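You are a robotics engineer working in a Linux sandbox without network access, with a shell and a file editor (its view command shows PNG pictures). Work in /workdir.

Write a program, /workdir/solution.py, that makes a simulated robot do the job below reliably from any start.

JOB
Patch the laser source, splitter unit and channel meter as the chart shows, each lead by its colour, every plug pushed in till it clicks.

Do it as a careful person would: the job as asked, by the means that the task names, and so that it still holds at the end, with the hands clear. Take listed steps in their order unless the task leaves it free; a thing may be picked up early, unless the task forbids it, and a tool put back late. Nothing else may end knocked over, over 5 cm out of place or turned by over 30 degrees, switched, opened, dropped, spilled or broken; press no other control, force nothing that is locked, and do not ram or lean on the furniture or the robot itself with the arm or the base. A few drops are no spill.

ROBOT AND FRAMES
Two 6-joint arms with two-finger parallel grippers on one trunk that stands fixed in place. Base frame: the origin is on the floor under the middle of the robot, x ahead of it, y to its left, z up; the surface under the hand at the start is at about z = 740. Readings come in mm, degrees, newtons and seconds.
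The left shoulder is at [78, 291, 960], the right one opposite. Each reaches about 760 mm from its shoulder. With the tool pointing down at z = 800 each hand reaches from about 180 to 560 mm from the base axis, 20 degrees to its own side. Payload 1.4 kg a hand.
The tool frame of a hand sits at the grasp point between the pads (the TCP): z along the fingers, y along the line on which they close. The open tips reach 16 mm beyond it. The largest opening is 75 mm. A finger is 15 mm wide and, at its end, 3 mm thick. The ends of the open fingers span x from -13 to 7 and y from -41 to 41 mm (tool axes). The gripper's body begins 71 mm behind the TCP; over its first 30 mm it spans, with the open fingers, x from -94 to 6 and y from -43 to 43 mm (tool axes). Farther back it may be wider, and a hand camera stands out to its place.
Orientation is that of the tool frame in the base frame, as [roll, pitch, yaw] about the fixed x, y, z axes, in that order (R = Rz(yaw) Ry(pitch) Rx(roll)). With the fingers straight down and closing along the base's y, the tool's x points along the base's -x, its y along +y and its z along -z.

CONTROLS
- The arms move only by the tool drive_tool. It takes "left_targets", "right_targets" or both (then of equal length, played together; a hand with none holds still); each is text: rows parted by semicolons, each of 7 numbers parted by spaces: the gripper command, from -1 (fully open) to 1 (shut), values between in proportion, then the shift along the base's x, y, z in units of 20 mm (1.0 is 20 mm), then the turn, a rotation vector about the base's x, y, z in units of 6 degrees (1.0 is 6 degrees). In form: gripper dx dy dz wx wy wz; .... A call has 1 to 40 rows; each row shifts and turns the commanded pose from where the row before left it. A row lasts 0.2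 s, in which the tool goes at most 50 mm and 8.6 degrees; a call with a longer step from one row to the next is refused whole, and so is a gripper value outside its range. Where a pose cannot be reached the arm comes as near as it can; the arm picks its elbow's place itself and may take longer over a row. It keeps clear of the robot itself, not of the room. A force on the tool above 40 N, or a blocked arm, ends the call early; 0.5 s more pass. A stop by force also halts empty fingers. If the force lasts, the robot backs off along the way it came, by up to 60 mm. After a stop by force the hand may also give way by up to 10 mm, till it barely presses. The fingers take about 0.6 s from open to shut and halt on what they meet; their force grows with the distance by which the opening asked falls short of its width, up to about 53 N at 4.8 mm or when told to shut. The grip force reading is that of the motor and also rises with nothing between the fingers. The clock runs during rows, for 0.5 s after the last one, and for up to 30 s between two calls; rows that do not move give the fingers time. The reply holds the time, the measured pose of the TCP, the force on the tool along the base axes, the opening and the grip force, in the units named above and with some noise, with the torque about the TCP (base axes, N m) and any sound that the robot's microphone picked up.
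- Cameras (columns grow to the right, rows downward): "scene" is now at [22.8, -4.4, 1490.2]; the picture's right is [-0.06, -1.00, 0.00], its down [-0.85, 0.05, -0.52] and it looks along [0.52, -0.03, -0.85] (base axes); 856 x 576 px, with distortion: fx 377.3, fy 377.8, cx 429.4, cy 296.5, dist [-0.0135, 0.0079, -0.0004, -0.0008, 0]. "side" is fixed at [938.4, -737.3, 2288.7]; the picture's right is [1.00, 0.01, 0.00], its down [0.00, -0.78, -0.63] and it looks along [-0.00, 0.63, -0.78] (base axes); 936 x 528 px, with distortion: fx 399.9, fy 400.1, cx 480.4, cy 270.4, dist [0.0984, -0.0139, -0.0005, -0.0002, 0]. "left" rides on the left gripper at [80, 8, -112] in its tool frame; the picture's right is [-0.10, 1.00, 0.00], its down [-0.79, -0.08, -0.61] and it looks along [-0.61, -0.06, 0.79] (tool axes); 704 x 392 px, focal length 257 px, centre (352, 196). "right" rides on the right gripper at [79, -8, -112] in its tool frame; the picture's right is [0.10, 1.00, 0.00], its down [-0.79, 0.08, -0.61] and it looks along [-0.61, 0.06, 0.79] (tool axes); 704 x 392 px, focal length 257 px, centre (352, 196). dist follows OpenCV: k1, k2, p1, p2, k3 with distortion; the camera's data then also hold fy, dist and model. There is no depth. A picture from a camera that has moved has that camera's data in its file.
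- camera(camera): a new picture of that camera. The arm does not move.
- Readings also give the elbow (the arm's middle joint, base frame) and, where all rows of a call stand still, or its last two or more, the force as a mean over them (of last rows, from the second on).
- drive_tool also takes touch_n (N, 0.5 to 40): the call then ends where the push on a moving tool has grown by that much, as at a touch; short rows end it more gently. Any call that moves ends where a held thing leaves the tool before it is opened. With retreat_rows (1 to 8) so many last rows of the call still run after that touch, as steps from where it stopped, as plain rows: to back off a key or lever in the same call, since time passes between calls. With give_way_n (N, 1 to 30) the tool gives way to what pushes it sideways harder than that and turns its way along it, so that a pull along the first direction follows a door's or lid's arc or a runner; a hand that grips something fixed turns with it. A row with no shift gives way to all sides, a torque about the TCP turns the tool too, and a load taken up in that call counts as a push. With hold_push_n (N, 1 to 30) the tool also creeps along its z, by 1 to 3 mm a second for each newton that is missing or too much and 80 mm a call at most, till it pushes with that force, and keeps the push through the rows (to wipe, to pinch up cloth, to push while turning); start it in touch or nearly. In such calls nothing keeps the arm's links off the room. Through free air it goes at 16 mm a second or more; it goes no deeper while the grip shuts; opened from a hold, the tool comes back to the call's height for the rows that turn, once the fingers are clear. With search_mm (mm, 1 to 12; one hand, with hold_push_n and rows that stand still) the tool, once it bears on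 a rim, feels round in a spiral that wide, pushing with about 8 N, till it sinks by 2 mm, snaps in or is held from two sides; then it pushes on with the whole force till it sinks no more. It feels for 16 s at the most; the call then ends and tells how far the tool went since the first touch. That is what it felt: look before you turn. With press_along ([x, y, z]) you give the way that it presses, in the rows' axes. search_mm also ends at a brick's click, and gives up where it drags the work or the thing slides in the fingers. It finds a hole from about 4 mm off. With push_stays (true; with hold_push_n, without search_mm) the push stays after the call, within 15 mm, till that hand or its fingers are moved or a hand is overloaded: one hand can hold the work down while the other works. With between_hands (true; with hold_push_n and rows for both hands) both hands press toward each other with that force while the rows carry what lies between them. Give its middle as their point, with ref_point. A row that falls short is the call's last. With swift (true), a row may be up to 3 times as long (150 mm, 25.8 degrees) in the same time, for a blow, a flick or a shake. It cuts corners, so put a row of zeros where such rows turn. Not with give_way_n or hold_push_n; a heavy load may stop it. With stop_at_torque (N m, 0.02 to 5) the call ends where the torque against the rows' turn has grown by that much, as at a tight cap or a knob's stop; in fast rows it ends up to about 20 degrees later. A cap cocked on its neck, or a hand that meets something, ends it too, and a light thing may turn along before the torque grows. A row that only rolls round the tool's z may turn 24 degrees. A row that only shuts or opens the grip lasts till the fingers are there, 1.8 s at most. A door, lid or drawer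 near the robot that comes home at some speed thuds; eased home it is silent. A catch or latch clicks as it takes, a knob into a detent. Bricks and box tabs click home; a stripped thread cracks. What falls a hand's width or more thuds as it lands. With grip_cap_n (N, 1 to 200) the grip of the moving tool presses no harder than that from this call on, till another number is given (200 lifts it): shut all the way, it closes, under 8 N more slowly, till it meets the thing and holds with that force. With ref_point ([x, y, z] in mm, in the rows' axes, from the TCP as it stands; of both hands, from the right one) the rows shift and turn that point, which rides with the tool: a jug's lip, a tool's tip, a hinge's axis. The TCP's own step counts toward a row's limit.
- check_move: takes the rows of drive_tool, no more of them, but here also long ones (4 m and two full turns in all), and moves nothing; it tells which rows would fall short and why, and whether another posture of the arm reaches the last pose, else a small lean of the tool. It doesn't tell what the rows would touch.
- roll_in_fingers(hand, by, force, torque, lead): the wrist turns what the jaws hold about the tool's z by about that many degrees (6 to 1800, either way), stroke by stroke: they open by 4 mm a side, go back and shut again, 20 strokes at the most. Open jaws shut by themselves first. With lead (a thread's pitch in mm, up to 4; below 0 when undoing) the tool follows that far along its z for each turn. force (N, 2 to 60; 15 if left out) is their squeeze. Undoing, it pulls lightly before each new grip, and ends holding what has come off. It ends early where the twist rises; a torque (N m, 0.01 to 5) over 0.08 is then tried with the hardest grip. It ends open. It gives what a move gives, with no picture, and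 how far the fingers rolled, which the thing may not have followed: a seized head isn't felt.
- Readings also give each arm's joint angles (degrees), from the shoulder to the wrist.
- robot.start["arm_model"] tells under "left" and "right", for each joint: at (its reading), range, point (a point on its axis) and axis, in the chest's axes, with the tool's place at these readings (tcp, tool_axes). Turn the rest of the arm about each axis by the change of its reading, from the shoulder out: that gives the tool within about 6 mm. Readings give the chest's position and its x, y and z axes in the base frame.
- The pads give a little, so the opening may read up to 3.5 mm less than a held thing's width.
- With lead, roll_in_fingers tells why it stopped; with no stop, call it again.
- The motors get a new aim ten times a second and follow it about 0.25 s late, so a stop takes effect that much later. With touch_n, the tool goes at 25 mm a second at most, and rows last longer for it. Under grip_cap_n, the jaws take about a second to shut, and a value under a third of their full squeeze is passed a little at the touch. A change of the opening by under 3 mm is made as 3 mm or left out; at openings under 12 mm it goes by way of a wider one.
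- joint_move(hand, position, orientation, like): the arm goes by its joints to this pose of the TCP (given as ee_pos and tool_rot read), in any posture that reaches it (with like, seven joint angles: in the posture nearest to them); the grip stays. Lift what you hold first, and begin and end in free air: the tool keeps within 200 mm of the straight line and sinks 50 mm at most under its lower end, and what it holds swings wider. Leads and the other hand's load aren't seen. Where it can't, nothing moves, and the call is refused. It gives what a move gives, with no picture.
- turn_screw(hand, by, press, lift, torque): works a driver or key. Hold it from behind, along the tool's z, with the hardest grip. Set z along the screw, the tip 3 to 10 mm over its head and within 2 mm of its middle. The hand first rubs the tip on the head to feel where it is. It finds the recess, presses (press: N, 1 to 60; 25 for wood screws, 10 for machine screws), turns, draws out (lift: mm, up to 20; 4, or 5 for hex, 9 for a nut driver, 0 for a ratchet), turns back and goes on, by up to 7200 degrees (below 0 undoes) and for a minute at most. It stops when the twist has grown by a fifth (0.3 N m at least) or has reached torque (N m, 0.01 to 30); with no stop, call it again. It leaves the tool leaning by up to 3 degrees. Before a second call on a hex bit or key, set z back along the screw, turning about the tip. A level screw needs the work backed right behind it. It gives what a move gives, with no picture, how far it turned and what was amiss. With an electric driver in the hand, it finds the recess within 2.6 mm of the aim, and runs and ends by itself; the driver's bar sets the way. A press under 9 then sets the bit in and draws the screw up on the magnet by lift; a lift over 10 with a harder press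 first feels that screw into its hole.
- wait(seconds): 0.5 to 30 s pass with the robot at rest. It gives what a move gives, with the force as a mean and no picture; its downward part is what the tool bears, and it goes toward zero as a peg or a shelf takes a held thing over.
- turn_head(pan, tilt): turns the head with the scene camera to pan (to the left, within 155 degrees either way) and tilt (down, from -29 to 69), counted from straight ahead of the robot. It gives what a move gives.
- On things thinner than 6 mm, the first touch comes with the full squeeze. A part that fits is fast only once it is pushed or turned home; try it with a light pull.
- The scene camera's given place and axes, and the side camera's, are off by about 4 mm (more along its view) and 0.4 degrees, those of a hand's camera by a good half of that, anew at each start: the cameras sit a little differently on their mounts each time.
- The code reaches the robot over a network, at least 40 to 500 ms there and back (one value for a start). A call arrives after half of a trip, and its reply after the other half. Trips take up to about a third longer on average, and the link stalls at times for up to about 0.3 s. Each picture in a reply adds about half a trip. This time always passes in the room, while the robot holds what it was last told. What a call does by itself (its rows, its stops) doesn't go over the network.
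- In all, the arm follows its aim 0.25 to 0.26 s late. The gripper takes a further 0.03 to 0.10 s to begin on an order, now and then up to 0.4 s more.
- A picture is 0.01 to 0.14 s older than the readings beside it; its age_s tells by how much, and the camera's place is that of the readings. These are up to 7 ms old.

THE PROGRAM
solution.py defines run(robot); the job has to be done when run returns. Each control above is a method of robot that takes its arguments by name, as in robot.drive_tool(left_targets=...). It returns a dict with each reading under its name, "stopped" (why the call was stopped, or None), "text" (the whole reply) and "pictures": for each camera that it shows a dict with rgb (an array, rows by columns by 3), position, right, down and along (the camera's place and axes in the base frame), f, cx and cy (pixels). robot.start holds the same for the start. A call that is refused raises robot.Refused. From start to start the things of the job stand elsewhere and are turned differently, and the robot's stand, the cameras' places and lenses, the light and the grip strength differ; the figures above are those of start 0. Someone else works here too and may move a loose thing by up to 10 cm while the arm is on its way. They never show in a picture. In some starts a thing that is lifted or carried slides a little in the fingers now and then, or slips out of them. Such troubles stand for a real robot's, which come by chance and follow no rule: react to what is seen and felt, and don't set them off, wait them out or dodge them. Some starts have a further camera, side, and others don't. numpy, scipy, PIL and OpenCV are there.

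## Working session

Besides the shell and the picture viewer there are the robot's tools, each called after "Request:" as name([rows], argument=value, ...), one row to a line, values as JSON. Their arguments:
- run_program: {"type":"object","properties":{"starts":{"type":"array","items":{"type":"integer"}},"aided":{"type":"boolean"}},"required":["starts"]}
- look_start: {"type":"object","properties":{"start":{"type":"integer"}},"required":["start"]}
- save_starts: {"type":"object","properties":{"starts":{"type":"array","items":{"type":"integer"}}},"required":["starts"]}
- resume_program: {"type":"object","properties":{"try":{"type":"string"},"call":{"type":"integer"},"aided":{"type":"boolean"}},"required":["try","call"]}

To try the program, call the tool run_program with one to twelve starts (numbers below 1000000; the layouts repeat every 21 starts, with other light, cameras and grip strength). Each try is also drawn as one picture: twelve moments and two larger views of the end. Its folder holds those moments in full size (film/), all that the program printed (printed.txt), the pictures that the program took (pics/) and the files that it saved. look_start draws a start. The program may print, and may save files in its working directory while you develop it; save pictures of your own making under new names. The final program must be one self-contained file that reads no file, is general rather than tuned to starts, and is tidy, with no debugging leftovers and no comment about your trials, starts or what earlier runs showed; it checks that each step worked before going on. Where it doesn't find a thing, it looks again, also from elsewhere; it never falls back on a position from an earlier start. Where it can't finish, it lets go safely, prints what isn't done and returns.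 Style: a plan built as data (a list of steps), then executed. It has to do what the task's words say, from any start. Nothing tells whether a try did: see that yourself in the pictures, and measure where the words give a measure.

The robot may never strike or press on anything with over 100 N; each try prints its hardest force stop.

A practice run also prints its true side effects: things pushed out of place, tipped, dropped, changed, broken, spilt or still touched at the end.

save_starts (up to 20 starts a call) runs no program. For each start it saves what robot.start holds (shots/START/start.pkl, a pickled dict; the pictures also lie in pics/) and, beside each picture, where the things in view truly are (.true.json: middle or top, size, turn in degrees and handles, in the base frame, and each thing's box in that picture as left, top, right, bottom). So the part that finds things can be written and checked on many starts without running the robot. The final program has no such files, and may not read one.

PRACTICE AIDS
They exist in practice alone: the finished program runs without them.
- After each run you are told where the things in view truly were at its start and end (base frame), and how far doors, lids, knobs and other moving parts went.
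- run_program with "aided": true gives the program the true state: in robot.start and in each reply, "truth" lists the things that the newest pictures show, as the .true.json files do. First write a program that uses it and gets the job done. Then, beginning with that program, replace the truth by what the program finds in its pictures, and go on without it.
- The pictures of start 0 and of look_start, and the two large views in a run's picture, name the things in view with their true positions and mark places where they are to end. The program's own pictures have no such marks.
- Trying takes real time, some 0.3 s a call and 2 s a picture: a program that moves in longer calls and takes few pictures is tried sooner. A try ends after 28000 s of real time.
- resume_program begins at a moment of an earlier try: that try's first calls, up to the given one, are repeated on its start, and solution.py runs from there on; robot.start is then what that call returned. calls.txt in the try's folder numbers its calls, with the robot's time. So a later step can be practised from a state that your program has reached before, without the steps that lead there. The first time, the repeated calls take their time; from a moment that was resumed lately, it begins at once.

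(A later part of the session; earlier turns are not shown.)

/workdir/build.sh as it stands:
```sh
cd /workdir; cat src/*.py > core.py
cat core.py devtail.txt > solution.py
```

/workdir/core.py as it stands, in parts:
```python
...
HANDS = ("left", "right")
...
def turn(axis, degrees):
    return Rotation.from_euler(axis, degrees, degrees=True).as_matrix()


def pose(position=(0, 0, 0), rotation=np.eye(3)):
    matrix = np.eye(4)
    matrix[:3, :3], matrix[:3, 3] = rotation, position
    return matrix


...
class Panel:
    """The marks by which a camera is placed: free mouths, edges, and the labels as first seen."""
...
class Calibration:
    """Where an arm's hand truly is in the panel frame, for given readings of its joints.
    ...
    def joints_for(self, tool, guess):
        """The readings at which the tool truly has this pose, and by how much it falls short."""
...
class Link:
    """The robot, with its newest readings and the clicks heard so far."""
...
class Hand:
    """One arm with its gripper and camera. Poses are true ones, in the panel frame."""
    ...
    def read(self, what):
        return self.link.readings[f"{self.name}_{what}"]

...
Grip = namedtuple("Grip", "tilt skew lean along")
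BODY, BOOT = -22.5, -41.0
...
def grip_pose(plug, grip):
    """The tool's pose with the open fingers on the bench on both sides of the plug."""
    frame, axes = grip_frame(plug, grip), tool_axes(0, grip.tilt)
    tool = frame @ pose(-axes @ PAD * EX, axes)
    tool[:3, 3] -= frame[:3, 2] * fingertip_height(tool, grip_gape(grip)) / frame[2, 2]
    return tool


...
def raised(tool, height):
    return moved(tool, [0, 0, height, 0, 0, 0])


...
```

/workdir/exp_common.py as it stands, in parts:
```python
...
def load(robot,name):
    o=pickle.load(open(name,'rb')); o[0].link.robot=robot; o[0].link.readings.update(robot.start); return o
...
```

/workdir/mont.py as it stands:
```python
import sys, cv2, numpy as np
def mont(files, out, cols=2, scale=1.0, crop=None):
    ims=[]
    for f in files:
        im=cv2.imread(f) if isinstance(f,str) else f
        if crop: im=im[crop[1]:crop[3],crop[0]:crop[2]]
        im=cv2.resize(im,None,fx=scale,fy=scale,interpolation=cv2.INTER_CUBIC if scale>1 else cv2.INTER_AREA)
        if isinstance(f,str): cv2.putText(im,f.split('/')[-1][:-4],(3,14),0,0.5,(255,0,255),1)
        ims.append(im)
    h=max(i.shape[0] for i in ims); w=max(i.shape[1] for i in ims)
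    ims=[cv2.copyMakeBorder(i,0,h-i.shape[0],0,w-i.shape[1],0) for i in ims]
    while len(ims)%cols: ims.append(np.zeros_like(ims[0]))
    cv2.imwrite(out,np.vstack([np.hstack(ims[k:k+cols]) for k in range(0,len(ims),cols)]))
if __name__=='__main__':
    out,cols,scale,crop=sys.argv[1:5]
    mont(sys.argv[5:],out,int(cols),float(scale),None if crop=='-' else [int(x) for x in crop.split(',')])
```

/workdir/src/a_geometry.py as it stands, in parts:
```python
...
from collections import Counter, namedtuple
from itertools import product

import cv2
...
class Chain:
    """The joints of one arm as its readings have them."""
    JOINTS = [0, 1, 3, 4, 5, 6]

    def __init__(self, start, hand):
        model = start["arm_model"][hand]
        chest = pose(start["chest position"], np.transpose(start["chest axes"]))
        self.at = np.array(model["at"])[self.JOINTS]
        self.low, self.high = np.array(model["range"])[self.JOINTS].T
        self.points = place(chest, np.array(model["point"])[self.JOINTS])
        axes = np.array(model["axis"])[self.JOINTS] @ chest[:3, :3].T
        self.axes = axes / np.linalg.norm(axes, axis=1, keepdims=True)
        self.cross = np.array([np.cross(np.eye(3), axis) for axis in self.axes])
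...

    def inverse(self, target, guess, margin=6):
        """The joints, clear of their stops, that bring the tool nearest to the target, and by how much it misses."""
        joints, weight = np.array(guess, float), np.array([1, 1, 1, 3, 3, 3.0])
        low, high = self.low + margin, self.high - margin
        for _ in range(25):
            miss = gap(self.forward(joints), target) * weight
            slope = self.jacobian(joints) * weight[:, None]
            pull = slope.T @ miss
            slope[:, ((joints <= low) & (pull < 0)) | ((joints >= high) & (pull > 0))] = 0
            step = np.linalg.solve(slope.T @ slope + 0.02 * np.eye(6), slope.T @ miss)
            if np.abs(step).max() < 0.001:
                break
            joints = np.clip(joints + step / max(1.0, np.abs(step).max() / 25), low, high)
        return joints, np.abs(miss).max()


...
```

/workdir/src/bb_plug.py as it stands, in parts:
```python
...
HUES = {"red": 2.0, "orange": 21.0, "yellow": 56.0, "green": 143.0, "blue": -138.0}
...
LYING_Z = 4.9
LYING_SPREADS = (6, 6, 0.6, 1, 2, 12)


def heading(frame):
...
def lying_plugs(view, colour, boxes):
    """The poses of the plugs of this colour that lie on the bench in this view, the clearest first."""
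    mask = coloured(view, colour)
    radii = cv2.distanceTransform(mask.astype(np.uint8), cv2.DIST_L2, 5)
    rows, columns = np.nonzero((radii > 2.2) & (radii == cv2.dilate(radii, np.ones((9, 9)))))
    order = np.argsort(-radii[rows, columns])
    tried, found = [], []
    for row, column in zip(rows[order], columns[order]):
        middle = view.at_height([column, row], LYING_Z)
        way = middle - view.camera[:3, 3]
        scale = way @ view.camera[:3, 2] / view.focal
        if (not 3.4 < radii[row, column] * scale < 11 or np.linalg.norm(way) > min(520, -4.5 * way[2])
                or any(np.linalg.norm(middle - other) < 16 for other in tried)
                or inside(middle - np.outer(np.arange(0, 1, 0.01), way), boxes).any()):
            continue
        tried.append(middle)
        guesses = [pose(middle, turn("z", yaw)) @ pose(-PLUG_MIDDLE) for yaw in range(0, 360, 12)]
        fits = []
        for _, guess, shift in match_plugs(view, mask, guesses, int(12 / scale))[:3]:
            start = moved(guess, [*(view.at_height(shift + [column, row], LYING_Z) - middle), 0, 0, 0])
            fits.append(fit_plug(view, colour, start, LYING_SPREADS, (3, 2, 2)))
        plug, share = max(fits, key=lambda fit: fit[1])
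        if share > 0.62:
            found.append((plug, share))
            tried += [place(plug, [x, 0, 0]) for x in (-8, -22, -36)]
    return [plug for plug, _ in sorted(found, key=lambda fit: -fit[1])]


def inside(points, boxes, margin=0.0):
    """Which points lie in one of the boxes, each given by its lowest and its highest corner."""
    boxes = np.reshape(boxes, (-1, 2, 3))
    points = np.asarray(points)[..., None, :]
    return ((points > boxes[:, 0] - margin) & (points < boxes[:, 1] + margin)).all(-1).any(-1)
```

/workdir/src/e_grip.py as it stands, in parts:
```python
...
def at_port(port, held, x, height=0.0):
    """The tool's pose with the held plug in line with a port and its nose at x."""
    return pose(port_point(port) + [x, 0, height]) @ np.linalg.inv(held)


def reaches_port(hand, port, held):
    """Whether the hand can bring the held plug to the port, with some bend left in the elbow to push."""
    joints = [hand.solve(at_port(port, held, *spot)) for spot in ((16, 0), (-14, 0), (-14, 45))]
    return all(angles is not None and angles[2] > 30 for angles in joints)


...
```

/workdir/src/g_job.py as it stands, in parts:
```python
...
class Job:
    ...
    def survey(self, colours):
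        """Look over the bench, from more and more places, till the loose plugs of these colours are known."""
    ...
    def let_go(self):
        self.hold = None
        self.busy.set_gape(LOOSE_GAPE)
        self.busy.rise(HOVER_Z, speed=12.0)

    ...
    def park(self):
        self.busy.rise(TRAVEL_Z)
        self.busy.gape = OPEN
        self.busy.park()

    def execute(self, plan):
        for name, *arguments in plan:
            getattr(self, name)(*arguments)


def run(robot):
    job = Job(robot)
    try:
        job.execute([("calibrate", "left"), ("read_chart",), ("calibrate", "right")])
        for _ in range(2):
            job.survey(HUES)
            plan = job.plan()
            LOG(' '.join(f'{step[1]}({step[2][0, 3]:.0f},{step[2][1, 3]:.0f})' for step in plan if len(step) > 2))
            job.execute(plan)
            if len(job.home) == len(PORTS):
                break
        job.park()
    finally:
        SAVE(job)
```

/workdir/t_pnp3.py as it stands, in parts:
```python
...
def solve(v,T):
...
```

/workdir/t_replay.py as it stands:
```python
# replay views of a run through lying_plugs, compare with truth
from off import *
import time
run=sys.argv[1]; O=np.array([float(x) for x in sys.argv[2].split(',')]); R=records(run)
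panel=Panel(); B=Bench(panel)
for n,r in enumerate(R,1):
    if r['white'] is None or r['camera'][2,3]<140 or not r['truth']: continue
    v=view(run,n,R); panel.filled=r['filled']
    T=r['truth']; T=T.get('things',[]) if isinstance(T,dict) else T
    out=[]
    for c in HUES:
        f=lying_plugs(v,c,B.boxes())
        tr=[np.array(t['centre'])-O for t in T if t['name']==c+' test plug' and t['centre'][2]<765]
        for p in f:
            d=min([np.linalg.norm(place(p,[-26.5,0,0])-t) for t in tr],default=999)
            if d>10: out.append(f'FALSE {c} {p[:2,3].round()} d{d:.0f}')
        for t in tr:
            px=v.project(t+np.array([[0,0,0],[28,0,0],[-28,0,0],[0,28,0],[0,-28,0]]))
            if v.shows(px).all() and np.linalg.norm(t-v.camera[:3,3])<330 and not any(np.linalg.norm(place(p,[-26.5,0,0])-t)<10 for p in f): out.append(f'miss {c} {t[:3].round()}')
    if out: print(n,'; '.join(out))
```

```bash
cd /workdir && python3 - <<'E'
import re
def sub(f,a,b):
    s=open(f).read(); assert s.count(a)==1,(f,a,s.count(a)); open(f,'w').write(s.replace(a,b))
sub('src/a_geometry.py','''    JOINTS = [0, 1, 3, 4, 5, 6]
''','''    JOINTS = [0, 1, 3, 4, 5, 6]
    MARGINS = np.array([6, 6, 40, 6, 6, 6])  # the readings are poor with a nearly straight elbow
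''')
sub('src/a_geometry.py','def inverse(self, target, guess, margin=6):','def inverse(self, target, guess, margin=MARGINS):')
sub('src/e_grip.py','''    joints = [hand.solve(at_port(port, held, *spot)) for spot in ((16, 0), (-14, 0), (-14, 45))]
    return all(angles is not None and angles[2] > 30 for angles in joints)''','''    return all(hand.solve(at_port(port, held, *spot)) is not None for spot in ((16, 0), (-14, 0), (-14, 45)))''')
sub('src/bb_plug.py','''        if (not 3.4 < radii[row, column] * scale < 11 or np.linalg.norm(way) > min(520, -4.5 * way[2])
''','''        if (not 3.4 < radii[row, column] * scale < 11 or np.linalg.norm(way) > min(520, -4.5 * way[2])
                or not inside(middle, WORK_AREA)
''')
sub('src/bb_plug.py','''LYING_SPREADS = (6, 6, 0.6, 1, 2, 12)
''','''LYING_SPREADS = (6, 6, 0.6, 1, 2, 12)
WORK_AREA = [(-320, -560, 0), (130, 370, 10)]
''')
sub('src/g_job.py','''        for name, *arguments in plan:
            getattr(self, name)(*arguments)
''','''        for name, *arguments in plan:
            try:
                getattr(self, name)(*arguments)
            except Trouble as trouble:
                print(f"{name}: {trouble}")
                LOG('TROUBLE3', name, trouble)
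                with suppress(Trouble):
                    self.let_go()
''')
sub('src/a_geometry.py','from itertools import product\n','from contextlib import suppress\nfrom itertools import product\n')
sub('src/g_job.py','''        for _ in range(2):
            job.survey(HUES)
''','''        for _ in range(2):
            job.execute([("survey", HUES)])
''')
sub('src/g_job.py','        job.park()\n    finally','        job.execute([("park",)])\n    finally')
E
sh build.sh; python3 t_replay.py 028_start1 505.8,75.1,740 | cut -c1-200 | grep -v "^25 "| head -30
```

```text
(no output)
```

Request:
run_program(starts=[0,4], aided=true)

```text
start 0: the program ran to its end; ended at 920 s after 785 calls; force stops 0; side effects: none; picture: runs/030_start0/film.png
truly, at the start (base frame, mm): red test lead middle [316.0, -101.0, 742.0]; red test plug middle [286.0, 126.0, 745.0], turned 7.0 degrees; red test plug middle [345.0, -327.0, 745.0], turned -173.0 degrees; yellow test lead middle [359.0, 3.0, 742.0]; yellow test plug middle [360.0, 231.0, 745.0], turned -1.0 degrees; yellow test plug middle [350.0, -225.0, 745.0], turned 179.0 degrees; blue test lead middle [351.0, 94.0, 743.0]; blue test plug middle [324.0, 320.0, 745.0], turned 7.0 degrees; blue test plug middle [381.0, -130.0, 745.0], turned -180.0 degrees; green test lead middle [462.0, 110.0, 742.0]; green test plug middle [499.0, 335.0, 745.0], turned -9.0 degrees; green test plug middle [425.0, -115.0, 745.0], turned 176.0 degrees; orange test lead middle [435.0, 103.0, 743.0]; orange test plug middle [386.0, 327.0, 745.0], turned 12.0 degrees; orange test plug middle [482.0, -121.0, 745.0], turned -170.0 degrees
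truly, at the end (base frame, mm): red test lead middle [372.0, -71.0, 757.0]; red test plug middle [488.0, -1.0, 782.0], turned -90.0 degrees; red test plug middle [488.0, -109.0, 781.0], turned -90.0 degrees; yellow test lead middle [404.0, 131.0, 759.0]; yellow test plug middle [488.0, 235.0, 782.0], turned -90.0 degrees; yellow test plug middle [488.0, 151.0, 782.0], turned -90.0 degrees; blue test lead middle [384.0, 61.0, 750.0]; blue test plug middle [488.0, 113.0, 782.0], turned -90.0 degrees; blue test plug middle [388.0, -119.0, 746.0], turned 104.0 degrees; green test lead middle [420.0, -34.0, 761.0]; green test plug middle [488.0, 37.0, 782.0], turned -90.0 degrees; green test plug middle [488.0, -185.0, 782.0], turned -90.0 degrees; orange test lead middle [419.0, 60.0, 760.0]; orange test plug middle [488.0, 75.0, 782.0], turned -90.0 degrees; orange test plug middle [488.0, -71.0, 782.0], turned -90.0 degrees; splice deck middle [360.0, -690.0, 746.0], turned -93.0 degrees
port C: the blue plug lies on its side
port C: the blue plug lies on its side
port C: the blue plug lies on its side
port C: the blue plug lies on its side
port C: the fingers do not come down beside the blue plug
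port C: the fingers do not come down beside the blue plug
port C: the fingers do not come down beside the blue plug
port C: the fingers do not come down beside the blue plug

start 4: the program ran to its end; ended at 1059 s after 744 calls; force stops 0; side effects: none; picture: runs/030_start4/film.png
truly, at the start (base frame, mm): red test lead middle [327.0, 4.0, 742.0]; red test plug middle [271.0, 225.0, 745.0], turned 14.0 degrees; red test plug middle [383.0, -218.0, 745.0], turned -166.0 degrees; yellow test lead middle [270.0, 170.0, 742.0]; yellow test plug middle [294.0, 397.0, 745.0], turned -6.0 degrees; yellow test plug middle [245.0, -58.0, 745.0], turned 174.0 degrees; blue test lead middle [438.0, 34.0, 743.0]; blue test plug middle [423.0, 261.0, 745.0], turned 1.0 degrees; blue test plug middle [449.0, -193.0, 745.0], turned -177.0 degrees; green test lead middle [444.0, 249.0, 742.0]; green test plug middle [463.0, 476.0, 745.0], turned -4.0 degrees; green test plug middle [427.0, 22.0, 745.0], turned 178.0 degrees; orange test lead middle [389.0, 166.0, 742.0]; orange test plug middle [368.0, 393.0, 745.0], turned 5.0 degrees; orange test plug middle [410.0, -62.0, 745.0], turned -175.0 degrees
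truly, at the end (base frame, mm): red test lead middle [341.0, 31.0, 760.0]; red test plug middle [438.0, 99.0, 782.0], turned -90.0 degrees; red test plug middle [438.0, -9.0, 782.0], turned -90.0 degrees; yellow test lead middle [321.0, 202.0, 758.0]; yellow test plug middle [257.0, 351.0, 745.0], turned 7.0 degrees; yellow test plug middle [438.0, 251.0, 782.0], turned -90.0 degrees; blue test lead middle [348.0, 60.0, 756.0]; blue test plug middle [438.0, 213.0, 782.0], turned -90.0 degrees; blue test plug middle [438.0, -47.0, 782.0], turned -90.0 degrees; green test lead middle [360.0, 54.0, 765.0]; green test plug middle [438.0, 137.0, 782.0], turned -90.0 degrees; green test plug middle [438.0, -85.0, 782.0], turned 90.0 degrees; orange test lead middle [343.0, 86.0, 759.0]; orange test plug middle [438.0, 175.0, 782.0], turned -90.0 degrees; orange test plug middle [438.0, 29.0, 782.0], turned -89.0 degrees; splice deck middle [310.0, -590.0, 746.0], turned -93.0 degrees
port OUT: there is no free place for the yellow plug
port OUT: there is no free place for the yellow plug
port OUT: there is no free place for the yellow plug
port OUT: there is no free place for the yellow plug
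port OUT: there is no free place for the yellow plug
port OUT: there is no free place for the yellow plug
port OUT: there is no free place for the yellow plug
port OUT: there is no free place for the yellow plug
port 4: the fingers do not come down beside the red plug
port 4: the fingers do not come down beside the red plug
port 4: the fingers do not come down beside the red plug
port 4: the fingers do not come down beside the red plug
port OUT: the grip on the yellow plug is 0.0 mm wide
port OUT: no hand can take the yellow plug where it lies
port OUT: no hand can take the yellow plug where it lies
port OUT: no hand can take the yellow plug where it lies
```

```bash
cd /workdir; cat > lg2.sh <<'E'
# very compact log: sh lg2.sh RUN [regex] [width]
grep -v "opening 10\.[1-4]\|stroke .*\] 0 \|was blocked\| cal \|  low \|   near " runs/$1/dev.txt | grep -E "${2:-.}" | cut -c1-${3:-170} | sed 's/Grip(tilt=/G(/; s/ skew=//; s/ lean=//; s/ along=//; s/   */ /g; s/\[ /[/g; s/ \]/]/g'
E
sh lg2.sh 030_start0 "fetch|TROUBLE|move to|pressed|opening|draw|find_near|\) .*\) .*\)|home|!"
```

```text
[47 p 22 55] IN(-156,-326) 3(1,285) OUT(-145,182) 2(-125,278) 1(-184,272) A(-15,-228) D(-80,-222) C(-122,-236) 4(-222,76) B(-156,-428)
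[49 p 23 62] fetch yellow IN [-158.43 -329.52 4.95] -91 left G(40,0,0,-22.5) 0.4 T(350 -225 745 y-91 t90 z740-750)
[82 p 31 104] pressed IN True [9.56 -1.38 0.06] T(488 151 782 y0 t90 z777-787)
[86 p 32 111] fetch green 3 [-0.92 286.71 4.68] 81 left G(30,0,0,-22.5) 0.3 T(499 335 745 y81 t90 z740-750)
[123 p 41 158] pressed 3 True [8.93 -1.88 -0.1] T(488 37 782 y0 t90 z777-787)
[128 p 42 166] fetch yellow OUT [-147.53 170.89 4.68] 93 left G(25,0,0,-22.5) 0.6 T(360 218 745 y93 t90 z740-750)
[202 p 63 238] pressed OUT True [9.03 -0.71 0.74] T(488 235 782 y0 t90 z777-787)
[207 p 64 245] fetch orange 2 [-124.72 279.23 4.98] 102 left G(35,0,0,-22.5) 0.2 T(386 327 745 y102 t90 z740-750)
[245 p 73 296] pressed 2 True [9.16 -0.13 -0.14] T(488 75 782 y0 t90 z777-787)
[250 p 74 304] fetch blue 1 [-184.79 274.28 4.77] 97 left G(35,0,0,-22.5) 0.1 T(324 321 745 y97 t90 z740-750)
[310 p 90 371] pressed 1 True [8.58 -1.27 -0.46] T(488 113 782 y0 t90 z777-787)
[316 p 91 382] fetch orange A [-25. -199.85 5.21] -81 right G(40,24,0,-22.5) 2.5 T(477 -98 745 y-81 t90 z740-750)
[352 p 99 434] pressed A False [-1.21 -9.19 -9.84] T(483 -79 772 y0 t86 z765-779)
[361 p102 445] fetch green D [-83.54 -207.25 4.3] -99 right G(30,24,0,-22.5) 2.3 T(426 -105 745 y-99 t90 z740-750)
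[418 p119 505] pressed D True [9.33 -0.34 -1.01] T(488 -185 782 y0 t91 z776-787)
[422 p120 511] fetch blue C [-109.19 -219.41 4.24] -77 right G(35,12,0,-22.5) 1.1 T(391 -117 746 y-167 t90 z740-751)
[432 p122 521] opening 9.0
[433 p122 523] TROUBLE C the blue plug lies on its side
[438 p123 529] fetch blue C [-106.46 -218.41 4.06] -66 right G(35,0,0,-22.5) 0.1 T(388 -117 746 y-168 t91 z739-752)
[448 p125 539] opening 9.0
[449 p125 541] TROUBLE C the blue plug lies on its side
[454 p126 547] fetch blue C [-105.35 -217.66 4.22] -66 right G(30,0,0,-22.5) 0.3 T(389 -116 746 y-173 t91 z739-752)
[471 p129 563] opening 9.0
[472 p129 564] TROUBLE C the blue plug lies on its side
[477 p130 570] fetch blue C [-104.53 -217.39 4.03] -67 right G(40,0,0,-22.5) 0.4 T(390 -116 746 y-157 t91 z740-752)
[488 p132 582] opening 9.0
[489 p132 583] TROUBLE C the blue plug lies on its side
[494 p133 594] fetch red 4 [-224.73 78.21 4.76] 98 right G(35,0,0,-22.5) 0.1 T(286 126 745 y97 t90 z740-750)
[527 p141 635] pressed 4 True [11.69 -0.22 -0.06] T(488 -1 781 y0 t91 z776-787)
[531 p142 643] fetch red B [-158.7 -416.68 4.79] -84 right G(35,0,0,-22.5) 0.1 T(343 -314 745 y-84 t90 z740-750)
[589 p158 704] pressed B True [10.2 -1.05 -0.26] T(488 -109 782 y0 t91 z776-787)
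[603 p162 728] fetch orange A [10.68 -162.22 5.58] -7 right G(20,20,-20,-41.0) 10.8 T(489 -84 746 y-5 t90 z740-753)
[612 p164 738] opening 3.6
[612 p164 738] move to [-39.32 -120.6 4.9] 10.87
[626 p165 752] fetch orange A [-23.53 -114.7 4.97] 22 right G(35,0,0,-22.5) 0.2 T(457 -50 745 y22 t90 z740-751)
[665 p175 792] pressed A True [10.62 -0.01 1.41] T(488 -71 782 y0 t91 z776-787)
[670 p176 799] fetch blue C [-106.24 -217.43 4.27] -67 right G(35,0,0,-22.5) 0.1 T(388 -116 746 y-157 t91 z739-752)
[692 p180 819] TROUBLE C the fingers do not come down beside the blue plug
[696 p181 824] fetch blue C [-107.05 -219.04 4.32] -70 right G(30,0,0,-22.5) 0.3 T(389 -117 746 y-160 t91 z739-752)
[719 p185 845] TROUBLE C the fingers do not come down beside the blue plug
[723 p186 850] fetch blue C [-108.45 -220.08 4.19] -73 right G(25,0,0,-22.5) 1.2 T(389 -118 746 y-163 t91 z740-752)
[744 p190 869] TROUBLE C the fingers do not come down beside the blue plug
[748 p191 874] fetch blue C [-109.77 -221.13 4.17] -75 right G(35,12,0,-22.5) 1.2 T(388 -119 746 y-165 t91 z739-752)
[770 p195 894] TROUBLE C the fingers do not come down beside the blue plug
[785 p198 920] home 7 missing ['3', '4', 'C'] cpu 33.98
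```

```bash
cd /workdir && sh lg2.sh 030_start4 "fetch|TROUBLE|move to|pressed|opening|draw|find_near|\) .*\) .*\)|home|!"; grep " cal " runs/030_start4/dev.txt | cut -c1-80
```

```text
[41 p 19 52] 1(-34,112) 3(9,328) A(-43,-263) 2(-91,245) OUT(-159,249) IN(-214,-259) 4(-190,73) C(-6,-395) D(-29,-180) B(-66,-419)
[43 p 20 58] fetch blue 1 [-33.96 113.36 5.] 91 left G(25,-12,0,-22.5) 1.6 T(423 261 745 y91 t89 z740-751)
[82 p 30 106] pressed 1 True [9.92 -0. 0.15] T(438 213 782 y0 t90 z777-787)
[86 p 31 115] fetch green 3 [11.31 329.36 4.54] 85 left G(30,-12,0,-22.5) 1.3 T(463 476 745 y86 t90 z740-750)
[140 p 46 174] pressed 3 True [8.51 -0.3 -0.24] T(438 137 782 y0 t91 z776-787)
[144 p 47 180] fetch orange A [-45.14 -266.84 5.04] -84 left G(35,0,0,-22.5) 4.1 T(410 -62 745 y-84 t90 z740-750)
[183 p 57 232] pressed A True [8.44 0.25 0.4] T(438 29 782 y0 t91 z776-787)
[187 p 58 241] fetch orange 2 [-88.86 233.63 5.23] 96 left G(30,0,0,-22.5) 0.3 T(369 381 745 y96 t90 z740-750)
[241 p 72 310] pressed 2 True [9.53 0.91 0.31] T(438 175 782 y0 t91 z776-787)
[245 p 73 319] fetch yellow OUT [-157.69 250.1 4.98] 84 left G(20,0,20,-22.5) 2.9 T(294 397 745 y84 t90 z740-750)
[254 p 75 329] opening 11.0
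[254 p 75 329] TROUBLE OUT there is no free place for the yellow plug
[254 p 75 329] TROUBLE2 OUT there is no free place for the yellow plug
[263 p 78 347] fetch yellow OUT [-158.87 250.53 5.07] 84 left G(20,0,20,-22.5) 2.9 T(294 397 745 y83 t90 z740-750)
[273 p 80 358] opening 11.5
[273 p 80 358] TROUBLE OUT there is no free place for the yellow plug
[273 p 80 358] TROUBLE2 OUT there is no free place for the yellow plug
[282 p 83 375] fetch yellow OUT [-158.4 250.84 5.09] 83 left G(20,0,20,-22.5) 2.9 T(293 397 745 y82 t90 z740-750)
[292 p 85 386] opening 10.6
[292 p 85 386] TROUBLE OUT there is no free place for the yellow plug
[292 p 85 386] TROUBLE2 OUT there is no free place for the yellow plug
[301 p 88 402] fetch yellow OUT [-159.39 251.02 5.04] 82 left G(20,0,20,-22.5) 2.9 T(292 397 745 y82 t90 z740-750)
[312 p 90 414] opening 11.2
[312 p 90 414] TROUBLE OUT there is no free place for the yellow plug
[312 p 90 414] TROUBLE2 OUT there is no free place for the yellow plug
[321 p 93 431] fetch yellow IN [-215.34 -261.12 4.93] -96 left G(25,0,0,-22.5) 0.6 T(245 -58 745 y-96 t90 z740-750)
[356 p101 485] pressed IN True [8.45 2.25 0.65] T(438 251 782 y0 t90 z777-787)
[362 p102 497] fetch red 4 [-195.62 79.71 4.99] 104 right G(35,0,0,-22.5) 8.6 T(271 225 745 y104 t89 z740-751)
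[384 p106 519] TROUBLE 4 the fingers do not come down beside the red plug
[388 p107 525] fetch red 4 [-192.13 79.59 5.19] 104 right G(30,0,0,-22.5) 8.4 T(271 225 745 y104 t89 z740-751)
[412 p111 548] TROUBLE 4 the fingers do not come down beside the red plug
[416 p112 554] fetch red 4 [-193.76 81.32 5.33] 104 right G(40,0,0,-22.5) 9.0 T(271 225 745 y104 t89 z740-751)
[438 p116 576] TROUBLE 4 the fingers do not come down beside the red plug
[442 p117 582] fetch red 4 [-193.63 80.36 4.97] 104 right G(35,12,0,-22.5) 10.1 T(271 225 745 y104 t89 z740-751)
[463 p121 605] TROUBLE 4 the fingers do not come down beside the red plug
[467 p122 615] fetch blue C [-5.63 -376.63 4.58] -86 right G(30,12,0,-22.5) 1.3 T(448 -173 745 y-86 t90 z740-750)
[521 p137 676] pressed C True [8.65 1.09 0.01] T(438 -47 782 y0 t90 z777-787)
[525 p138 684] fetch green D [-49.78 -156.65 4.33] -103 left G(20,0,10,-41.0) 29.6 T(415 40 745 y77 t90 z740-750)
[529 p139 699] fetch green D [-49.26 -162.92 4.93] -103 right G(5,-160,0,-41.0) 5.9 T(415 40 745 y77 t90 z740-750)
[533 p140 710] find_near [] 0.79 5.83
[533 p140 710] fetch green D [-49.02 -157.24 4.48] -103 left G(20,0,10,-41.0) 29.1 T(415 40 745 y77 t90 z740-750)
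[537 p141 725] fetch green D [-48.83 -163.46 4.91] -103 right G(5,-160,-10,-41.0) 8.9 T(415 40 745 y77 t90 z740-750)
[549 p143 745] opening 5.6
[549 p143 745] move to [-158.9 -189.88 4.9] -83.29
[563 p144 770] fetch green D [-158.89 -193.46 4.45] -117 left G(20,0,0,-41.0) 9.5 T(309 6 745 y62 t90 z740-750)
[573 p146 781] opening 5.0
[573 p146 781] draw back
[574 p146 783] move to [-182.56 -155.84 4.9] -118.39
[585 p147 795] fetch green D [-193.95 -155.43 4.44] -140 left G(35,0,0,-22.5) 0.1 T(284 38 745 y39 t90 z740-750)
[621 p155 847] pressed D True [8.43 -1.71 0.47] T(438 -85 782 y-180 t91 z776-787)
[625 p156 854] fetch red B [-72.27 -408.43 5.17] -76 left G(35,0,0,-22.5) 0.1 T(379 -206 745 y-76 t90 z740-750)
[660 p164 898] pressed B True [8.13 0.05 0.74] T(438 -9 782 y0 t91 z776-787)
[672 p168 921] fetch red 4 [-197.89 76.91 5.09] 108 right G(35,0,0,-22.5) 8.0 T(271 224 745 y108 t89 z740-751)
[708 p178 967] pressed 4 True [10.12 1.29 -0.21] T(438 99 782 y0 t90 z777-787)
[714 p179 980] find_near [34] 0.62 30.23
[714 p179 980] fetch yellow OUT [-168.16 212.77 4.88] 87 left G(5,-20,20,-22.5) 5.6 T(286 355 745 y87 t90 z740-750)
[724 p181 993] opening 0.0
[725 p181 995] TROUBLE OUT the grip on the yellow plug is 0.0 mm wide
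[730 p182 1004] find_near [31] 0.0 0.0
[730 p182 1004] TROUBLE OUT no hand can take the yellow plug where it lies
[731 p182 1016] TROUBLE OUT no hand can take the yellow plug where it lies
[732 p182 1028] TROUBLE OUT no hand can take the yellow plug where it lies
[744 p185 1059] home 9 missing ['OUT'] cpu 89.96
[  15 p  7    18] cal left [437.58 175.22 742.67] 7 ['OUT', 'IN', '1', '2', '3',
[  32 p 15    40] cal right [447.59 176.   741.14] 7 ['OUT', 'IN', '1', '2', '3'
```

```bash
cd /workdir && sh lg2.sh 030_start0 "enter|stuck|depth" 150 | cut -c1-125;  sh lg2.sh 030_start4 "enter|stuck" 150 | cut -c1-125
```

```text
[78 p 31 91] enter 0.2 [1.37 0.15 -0.09] [3.74 0.16 -0.1] T(482 151 782 y0 t91 z776-787)
[118 p 41 140] enter 0.2 [0.47 0.08 -0.58] [3.75 0.06 -0.63] T(482 37 782 y0 t91 z776-787)
[160 p 50 197] enter 0.2 [-1.27 -0.42 -1.85] [-1.23 -0.42 -1.94] T(478 235 780 y0 t89 z775-786)
[178 p 56 212] enter 0.2 [-1.36 -1.45 -2.06] [-1.27 -1.46 -2.] T(477 234 780 y0 t89 z774-785)
[199 p 63 229] enter 0.2 [2.79 -0.33 0.46] [4.09 -0.1 0.47] T(483 235 782 y0 t90 z777-787)
[240 p 73 277] enter 0.2 [0.01 0.16 -0.12] [2.47 0.15 -0.09] T(482 75 782 y0 t91 z776-787)
[283 p 83 336] enter 0.2 [-0.15 -0.92 0.88] [-0.12 -0.92 0.86] T(477 112 783 y0 t90 z778-789)
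[305 p 90 353] enter 0.2 [0.53 0.27 -0.29] [3.41 0.26 -0.27] T(482 113 782 y0 t90 z777-787)
[345 p 99 410] enter 0.2 [-7.71 -0.01 -6.61] [-7.63 0.01 -6.66] T(477 -71 775 y1 t87 z768-781)
[347 p 99 414] stuck [-7.65 -0.95 -5.79]
[357 p100 440] depth A 0.09 [5.28 1.08 0.04] True T(489 -84 747 y-5 t89 z740-754)
[359 p101 441] depth A 0.1 [9.11 -0.64 0.09] True T(489 -84 747 y-5 t89 z740-754)
[395 p112 480] enter 0.2 [-2.47 -1.96 -0.85] [-2.42 -1.99 -0.86] T(478 -187 782 y0 t90 z777-787)
[415 p119 496] enter 0.2 [-0.97 -0.27 -0.71] [2.47 -0.25 -0.84] T(483 -185 782 y0 t90 z777-787)
[523 p141 623] enter 0.2 [1.78 -0.18 -0.52] [5.03 -0.17 -0.54] T(482 -1 781 y0 t91 z776-787)
[564 p151 675] enter 0.2 [0.18 0.59 0.86] [0.14 0.59 0.79] T(477 -108 783 y0 t90 z778-788)
[585 p158 691] enter 0.2 [0.56 -0.32 0.03] [3.38 -0.29 0.06] T(482 -109 782 y0 t90 z776-787)
[595 p159 715] depth OUT 0.73 [9.34 0.35 0.53] True T(488 235 782 y0 t90 z777-787)
[595 p159 715] depth IN 0.72 [8.97 0.21 0.45] True T(488 151 782 y0 t90 z777-787)
[597 p160 717] depth 1 0.77 [8.77 -0.16 0.76] True T(488 113 782 y0 t90 z777-787)
[597 p160 717] depth 2 0.76 [8.63 -0.16 0.69] True T(488 75 782 y0 t90 z777-787)
[597 p160 717] depth 3 0.76 [9.29 -0.36 0.42] True T(488 37 782 y0 t90 z777-787)
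[597 p160 717] depth 4 0.75 [8.95 0.11 0.55] True T(488 -1 782 y0 t91 z776-787)
[601 p161 726] depth A 0.14 [12.08 -0.88 -0.23] True T(489 -84 746 y-5 t90 z740-753)
[601 p161 726] depth B 0.76 [8.52 -0.13 0.68] True T(488 -109 782 y0 t91 z776-787)
[601 p161 726] depth C 0.0 [8.75 0. 0.] True T(388 -116 746 y-156 t91 z740-752)
[601 p161 726] depth D 0.73 [9.44 -0.31 0.43] True T(488 -185 782 y0 t91 z776-787)
[662 p175 784] enter 0.2 [1.1 -0.23 0.99] [4.26 -0.22 0.98] T(483 -71 782 y0 t90 z777-787)
[776 p196 905] depth OUT 0.74 [9.04 0.17 0.81] True T(488 235 782 y0 t90 z777-787)
[776 p196 905] depth IN 0.7 [9.08 0. 0.43] True T(488 151 782 y0 t90 z777-787)
[778 p197 907] depth 1 0.64 [7.39 -1.88 -1.03] False T(488 113 782 y0 t90 z777-787)
[778 p197 907] depth 2 0.62 [8.99 -2.72 0.5] False T(488 75 782 y0 t90 z777-787)
[778 p197 907] depth 3 0.6 [6.31 -3.41 0.12] False T(488 37 782 y0 t90 z777-787)
[778 p197 907] depth 4 0.41 [5.47 -3.12 0.92] False T(488 -1 782 y0 t90 z777-787)
[782 p198 915] depth A 0.77 [8.64 -0.59 1.07] True T(488 -71 782 y0 t91 z776-787)
[782 p198 915] depth B 0.77 [8.9 -0.06 0.43] True T(488 -109 781 y0 t91 z776-787)
[782 p198 915] depth C 0.0 [8.75 0. 0.] True T(388 -119 746 y-166 t91 z740-752)
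[782 p198 915] depth D 0.73 [9.61 -0.36 0.32] True T(488 -185 782 y0 t90 z777-787)
[78 p 30 92] enter 0.2 [1.01 0.42 0.03] [4.01 0.46 0.03] T(433 213 782 y0 t91 z777-787)
[116 p 39 147] enter 0.2 [-0.06 -0.43 0.] [-0. -0.43 0.01] T(428 136 783 y0 t90 z778-788)
[137 p 46 165] enter 0.2 [0.68 0.46 -0.31] [3.67 0.45 -0.34] T(433 137 781 y0 t91 z776-787)
[178 p 57 214] enter 0.2 [-0.33 0.44 0.06] [2.68 0.4 -0.] T(433 29 782 y0 t91 z776-787)
[219 p 67 274] enter 0.2 [-4.08 0.78 -2.67] [-4.07 0.77 -2.66] T(427 175 779 y0 t89 z773-784)
[236 p 72 290] enter 0.2 [0.18 0.39 0.08] [1.93 0.37 0.09] T(431 175 782 y0 t91 z776-787)
[351 p101 463] enter 0.2 [-0.42 0.45 0.45] [2.36 0.47 0.39] T(432 251 782 y0 t90 z777-787)
[496 p130 645] enter 0.2 [-0.2 1.3 0.69] [-0.18 1.31 0.69] T(427 -46 783 y0 t91 z778-789)
[517 p137 663] enter 0.2 [0.62 -0.14 -0.34] [3.65 -0.14 -0.33] T(433 -47 782 y0 t91 z776-787)
[616 p155 830] enter 0.2 [0.79 0.18 -0.47] [3.71 0.24 -0.5] T(432 -85 782 y-180 t91 z776-787)
[656 p164 886] enter 0.2 [0.09 0.24 0.35] [3.13 0.2 0.35] T(434 -9 782 y0 t91 z776-787)
[704 p178 955] enter 0.2 [2.81 -0.03 -0.08] [5.33 -0.02 -0.09] T(433 99 782 y0 t90 z777-787)
```

```bash
cd /workdir && sh lg2.sh 030_start0 "." 150 | awk -F'[][ p]+' '($2>=316 && $2<=356) || ($2>=670 && $2<=692)' ;  sh lg2.sh 030_start4 "." 150 | awk -F'[][ p]+' '($2>=362 && $2<=384)|| ($2>=672 && $2<=690)|| ($2>=714 && $2<=725)'; python3 off.py 030_start0 120,122,178,179 2 1.5 200,60,504,260; cp v/a.png v/b.png;  python3 off.py 030_start4 102,104,105,181 2 1.5 200,60,504,260; python3 -c "
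import cv2,numpy as np
cv2.imwrite('v/a.png',np.vstack([cv2.imread('v/b.png'),cv2.imread('v/a.png')]))"
```

```text
[316 p 91 382] fetch orange A [-25. -199.85 5.21] -81 right G(40,24,0,-22.5) 2.5 T(477 -98 745 y-81 t90 z740-750)
[325 p 93 390] touch share 0.97 miss [0.99 1.24 -0.19] [-26.13 -197. 5.61] True T(477 -98 745 y-81 t90 z740-750)
[328 p 94 394] hold 0.68 [0.42 0.39 -0.3] 10.4 T(476 -101 769 y-56 t90 z764-774)
[333 p 95 400] hold 0.58 [0.24 0.35 -0.03] 10.2 T(471 -70 780 y0 t89 z775-785)
[345 p 99 410] enter 0.2 [-7.71 -0.01 -6.61] [-7.63 0.01 -6.66] T(477 -71 775 y1 t87 z768-781)
[347 p 99 414] stuck [-7.65 -0.95 -5.79]
[352 p 99 434] pressed A False [-1.21 -9.19 -9.84] T(483 -79 772 y0 t86 z765-779)
[670 p176 799] fetch blue C [-106.24 -217.43 4.27] -67 right G(35,0,0,-22.5) 0.1 T(388 -116 746 y-157 t91 z739-752)
[679 p178 808] touch share 0.83 miss [-3.72 2.33 7.67] [-103.75 -224.74 3.6] True T(388 -117 746 y5 t90 z740-751)
[685 p179 813] touch share 0.76 miss [-3.51 2.63 8.08] [-102.11 -226.35 2.45] True T(389 -117 746 y0 t90 z740-751)
[691 p180 818] touch share 0.81 miss [2.52 1.88 9.04] [-102.57 -224.45 -1.51] True T(389 -117 746 y-22 t90 z740-751)
[692 p180 819] TROUBLE C the fingers do not come down beside the blue plug
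[362 p102 497] fetch red 4 [-195.62 79.71 4.99] 104 right G(35,0,0,-22.5) 8.6 T(271 225 745 y104 t89 z740-751)
[369 p104 504] touch share 0.96 miss [-0.67 -0.07 4.48] [-194.97 80.7 5.84] False T(271 225 745 y104 t89 z740-751)
[376 p105 511] touch share 0.96 miss [0.69 -0.5 4.76] [-195.55 80.76 6.05] False T(271 225 745 y104 t89 z740-751)
[383 p106 517] touch share 0.99 miss [0.91 1.08 5.05] [-194.51 79.54 6.65] False T(271 225 745 y104 t89 z740-751)
[384 p106 519] TROUBLE 4 the fingers do not come down beside the red plug
[672 p168 921] fetch red 4 [-197.89 76.91 5.09] 108 right G(35,0,0,-22.5) 8.0 T(271 224 745 y108 t89 z740-751)
[679 p170 928] touch share 0.94 miss [0.33 0.29 3.35] [-197.39 76.6 5.69] False T(271 224 745 y108 t89 z740-751)
[682 p171 932] hold 0.9 [-0.12 -0.46 -0.38] 10.3 T(269 218 758 y107 t88 z752-764)
[688 p172 942] hold 0.76 [-0.01 -0.17 -2.01] 10.2 T(415 99 780 y0 t90 z775-786)
[714 p179 980] find_near [34] 0.62 30.23
[714 p179 980] fetch yellow OUT [-168.16 212.77 4.88] 87 left G(5,-20,20,-22.5) 5.6 T(286 355 745 y87 t90 z740-750)
[723 p181 991] touch share 0.99 miss [0.89 -0.47 -0.53] [-169.11 206.76 5.44] False T(286 355 745 y87 t90 z740-750)
[724 p181 993] opening 0.0
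[725 p181 995] TROUBLE OUT the grip on the yellow plug is 0.0 mm wide
```

View /workdir/v/a.png

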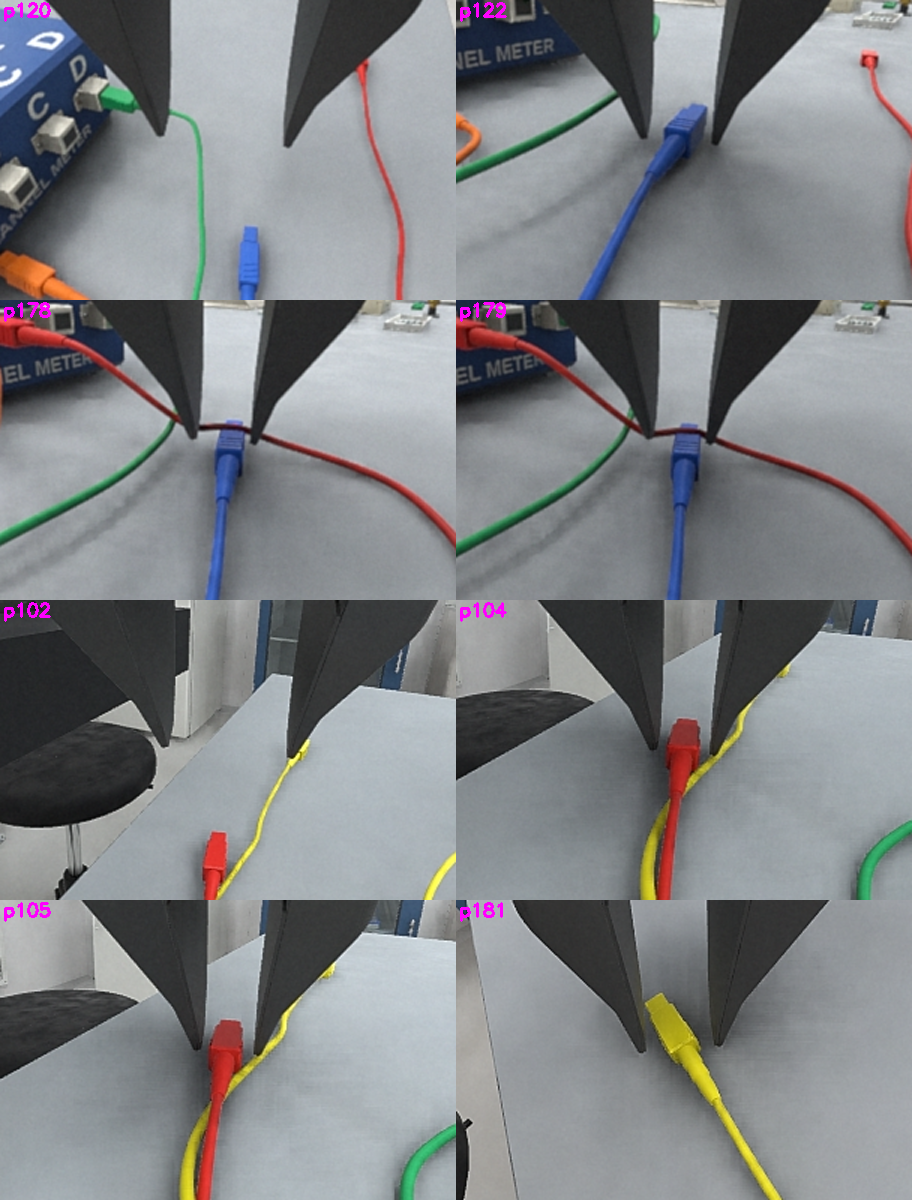

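```bash
cd /workdir
cat > t_reach3.py <<'E'
from off import *
class Rb:
    def __init__(s): s.start=pickle.load(open('shots/4/start.pkl','rb'))
link=Link(Rb()); H={n:Hand(link,n,Panel()) for n in HANDS}
for h in H.values(): h.calibration=Calibration(h.chain,h.mount,np.array([445,175,740.]))
h=H['left']; plug=pose((-158,250,4.9),turn('z',84))
for tilt in (40,30,20,5,-10,-25):
  for skew in (0,-24,180):
    t=grip_pose(plug,Grip(tilt,skew,0,BODY))
    out=[]
    for dz in (-8,55):
        tt=raised(t,dz); j,m=h.calibration.joints_for(tt,[-30,10,130,40,100,60 if abs(skew)<90 else -100]); out.append(f'{j.round()} {m:.0f} {h.solve(tt) is not None}')
    print(tilt,skew,*out)
E
python3 t_reach3.py; grep "near" runs/030_start0/dev.txt | sed -n 3,9p
```

```text
40 0 [ -4.  28. 135.  22. 131.  84.] 26 False [ -5.  12. 135.  34. 130.  81.] 21 False
40 -24 [ -6.  26. 135.  14. 125.  55.] 50 False [ -8.   9. 135.  27. 122.  52.] 43 False
40 180 [ -27.   30.  128.   38.   65. -112.] 39 False [ -27.   19.  124.   52.   65. -112.] 39 False
30 0 [-12.  25. 135.  20. 119.  73.] 26 False [-13.   9. 135.  33. 119.  71.] 18 False
30 -24 [-15.  24. 135.  14. 112.  45.] 41 False [-16.   7. 135.  27. 111.  43.] 32 False
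30 180 [ -25.   26.  132.   33.   71. -112.] 29 False [ -25.   15.  128.   48.   71. -112.] 29 False
20 0 [-20.  24. 135.  20. 108.  64.] 20 False [-20.   8. 135.  32. 108.  63.] 12 False
20 -24 [-21.  23. 135.  15. 103.  38.] 27 False [-21.   8. 135.  28. 103.  38.] 18 False
20 180 [ -22.   24.  135.   30.   77. -112.] 19 False [ -22.   11.  132.   44.   77. -112.] 19 False
5 0 [-30.  24. 135.  20.  94.  54.] 6 False [-30.  10. 134.  32.  94.  54.] 0 True
5 -24 [-28.  25. 135.  17.  93.  32.] 3 False [-28.  11. 133.  31.  93.  32.] 0 True
5 180 [ -18.   24.  135.   28.   86. -112.] 16 False [ -18.    9.  135.   40.   86. -112.] 8 False
-10 0 [-37.  31. 128.  28.  83.  47.] 0 True [-37.  20. 125.  42.  83.  47.] 0 True
-10 -24 [-32.  34. 123.  32.  85.  27.] 0 True [-32.  23. 120.  46.  85.  27.] 0 True
-10 180 [  -8.   27.  135.   25.  100. -101.] 25 False [  -8.   11.  135.   38.   99. -102.] 18 False
-25 0 [-42.  42. 116.  41.  74.  39.] 0 True [-42.  31. 115.  53.  74.  39.] 0 True
-25 -24 [-35.  46. 107.  50.  80.  23.] 0 True [-35.  36. 106.  60.  80.  23.] 0 True
-25 180 [  3.  33. 135.  21. 116. -87.] 23 False [  3.  17. 135.  35. 114. -89.] 20 False
[ 153 p 48   191]    near [-4.46 -0.5   0.04]
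[ 171 p 54   206]    near [-4.11  0.74  0.5 ]
[ 192 p 61   222]    near [-4.7   0.33  0.7 ]
[ 233 p 71   271]    near [-3.76 -0.03 -0.12]
[ 276 p 81   330]    near [-3.56 -0.03  0.47]
[ 298 p 88   347]    near [-3.21 -0.14  1.36]
[ 338 p 97   404]    near [-7.46  0.79 -0.59]
```

```bash
cd /workdir && python3 - <<'E'
import pickle
for n in range(21):
    s=pickle.load(open(f'shots/{n}/start.pkl','rb'))
    print(n,*[[tuple(round(x) for x in r) for i,r in enumerate(s['arm_model'][h]['range']) if i!=2] for h in ('left',)], [round(x) for x in s['left_joint angles']], [round(x) for x in s['arm_model']['right']['range'][3]])
E
python3 - <<'E'
import pickle,numpy as np
R=pickle.load(open('/workdir/runs/030_start4/views.pkl','rb')); print(np.array([r['joints'] for r in R]).max(0))
R=pickle.load(open('/workdir/runs/030_start0/views.pkl','rb')); print(np.array([r['joints'] for r in R]).max(0))
E
```

```text
0 [(-148, 173), (-88, 118), (2, 175), (-88, 88), (2, 178), (-118, 118)] [26, 8, 0, 88, 86, 90, 26] [2, 175]
1 [(-148, 173), (-88, 118), (2, 175), (-88, 88), (2, 178), (-118, 118)] [30, 14, 0, 87, 79, 90, 30] [2, 175]
2 [(-148, 173), (-88, 118), (2, 175), (-88, 88), (2, 178), (-118, 118)] [26, 8, 0, 84, 87, 90, 26] [2, 175]
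3 [(-148, 173), (-88, 118), (2, 175), (-88, 88), (2, 178), (-118, 118)] [-37, 4, 0, 90, 85, 91, -37] [2, 175]
4 [(-148, 173), (-88, 118), (2, 175), (-88, 88), (2, 178), (-118, 118)] [4, -2, 0, 98, 83, 90, 4] [2, 175]
5 [(-148, 173), (-88, 118), (2, 175), (-88, 88), (2, 178), (-118, 118)] [28, 11, 0, 91, 78, 90, 28] [2, 175]
6 [(-148, 173), (-88, 118), (2, 175), (-88, 88), (2, 178), (-118, 118)] [29, 12, 0, 89, 78, 90, 29] [2, 175]
7 [(-148, 173), (-88, 118), (2, 175), (-88, 88), (2, 178), (-118, 118)] [28, 10, 0, 91, 78, 90, 28] [2, 175]
8 [(-148, 173), (-88, 118), (2, 175), (-88, 88), (2, 178), (-118, 118)] [26, 8, 0, 88, 84, 90, 26] [2, 175]
9 [(-148, 173), (-88, 118), (2, 175), (-88, 88), (2, 178), (-118, 118)] [15, 12, 0, 90, 78, 90, 15] [2, 175]
10 [(-148, 173), (-88, 118), (2, 175), (-88, 88), (2, 178), (-118, 118)] [27, 8, 0, 94, 78, 90, 26] [2, 175]
11 [(-148, 173), (-88, 118), (2, 175), (-88, 88), (2, 178), (-118, 118)] [38, 4, 0, 88, 88, 90, 38] [2, 175]
12 [(-148, 173), (-88, 118), (2, 175), (-88, 88), (2, 178), (-118, 118)] [13, 9, 0, 92, 78, 90, 13] [2, 175]
13 [(-148, 173), (-88, 118), (2, 175), (-88, 88), (2, 178), (-118, 118)] [25, 5, 0, 97, 78, 90, 25] [2, 175]
14 [(-148, 173), (-88, 118), (2, 175), (-88, 88), (2, 178), (-118, 118)] [13, 8, 0, 94, 78, 90, 13] [2, 175]
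15 [(-148, 173), (-88, 118), (2, 175), (-88, 88), (2, 178), (-118, 118)] [29, 12, 0, 90, 80, 90, 29] [2, 175]
16 [(-148, 173), (-88, 118), (2, 175), (-88, 88), (2, 178), (-118, 118)] [10, 5, 0, 97, 78, 90, 10] [2, 175]
17 [(-148, 173), (-88, 118), (2, 175), (-88, 88), (2, 178), (-118, 118)] [7, 1, 0, 101, 77, 90, 7] [2, 175]
18 [(-148, 173), (-88, 118), (2, 175), (-88, 88), (2, 178), (-118, 118)] [15, 12, 0, 90, 79, 90, 15] [2, 175]
19 [(-148, 173), (-88, 118), (2, 175), (-88, 88), (2, 178), (-118, 118)] [11, 6, 0, 96, 78, 90, 11] [2, 175]
20 [(-148, 173), (-88, 118), (2, 175), (-88, 88), (2, 178), (-118, 118)] [-37, 4, 0, 98, 77, 91, -37] [2, 175]
[ 66.56721335  64.7418975  134.86563999  65.93230364 123.63268425
  98.07561649]
[ 61.30763283  70.40539496 130.29313661  76.75750057 131.89398833
 114.75966167]
```

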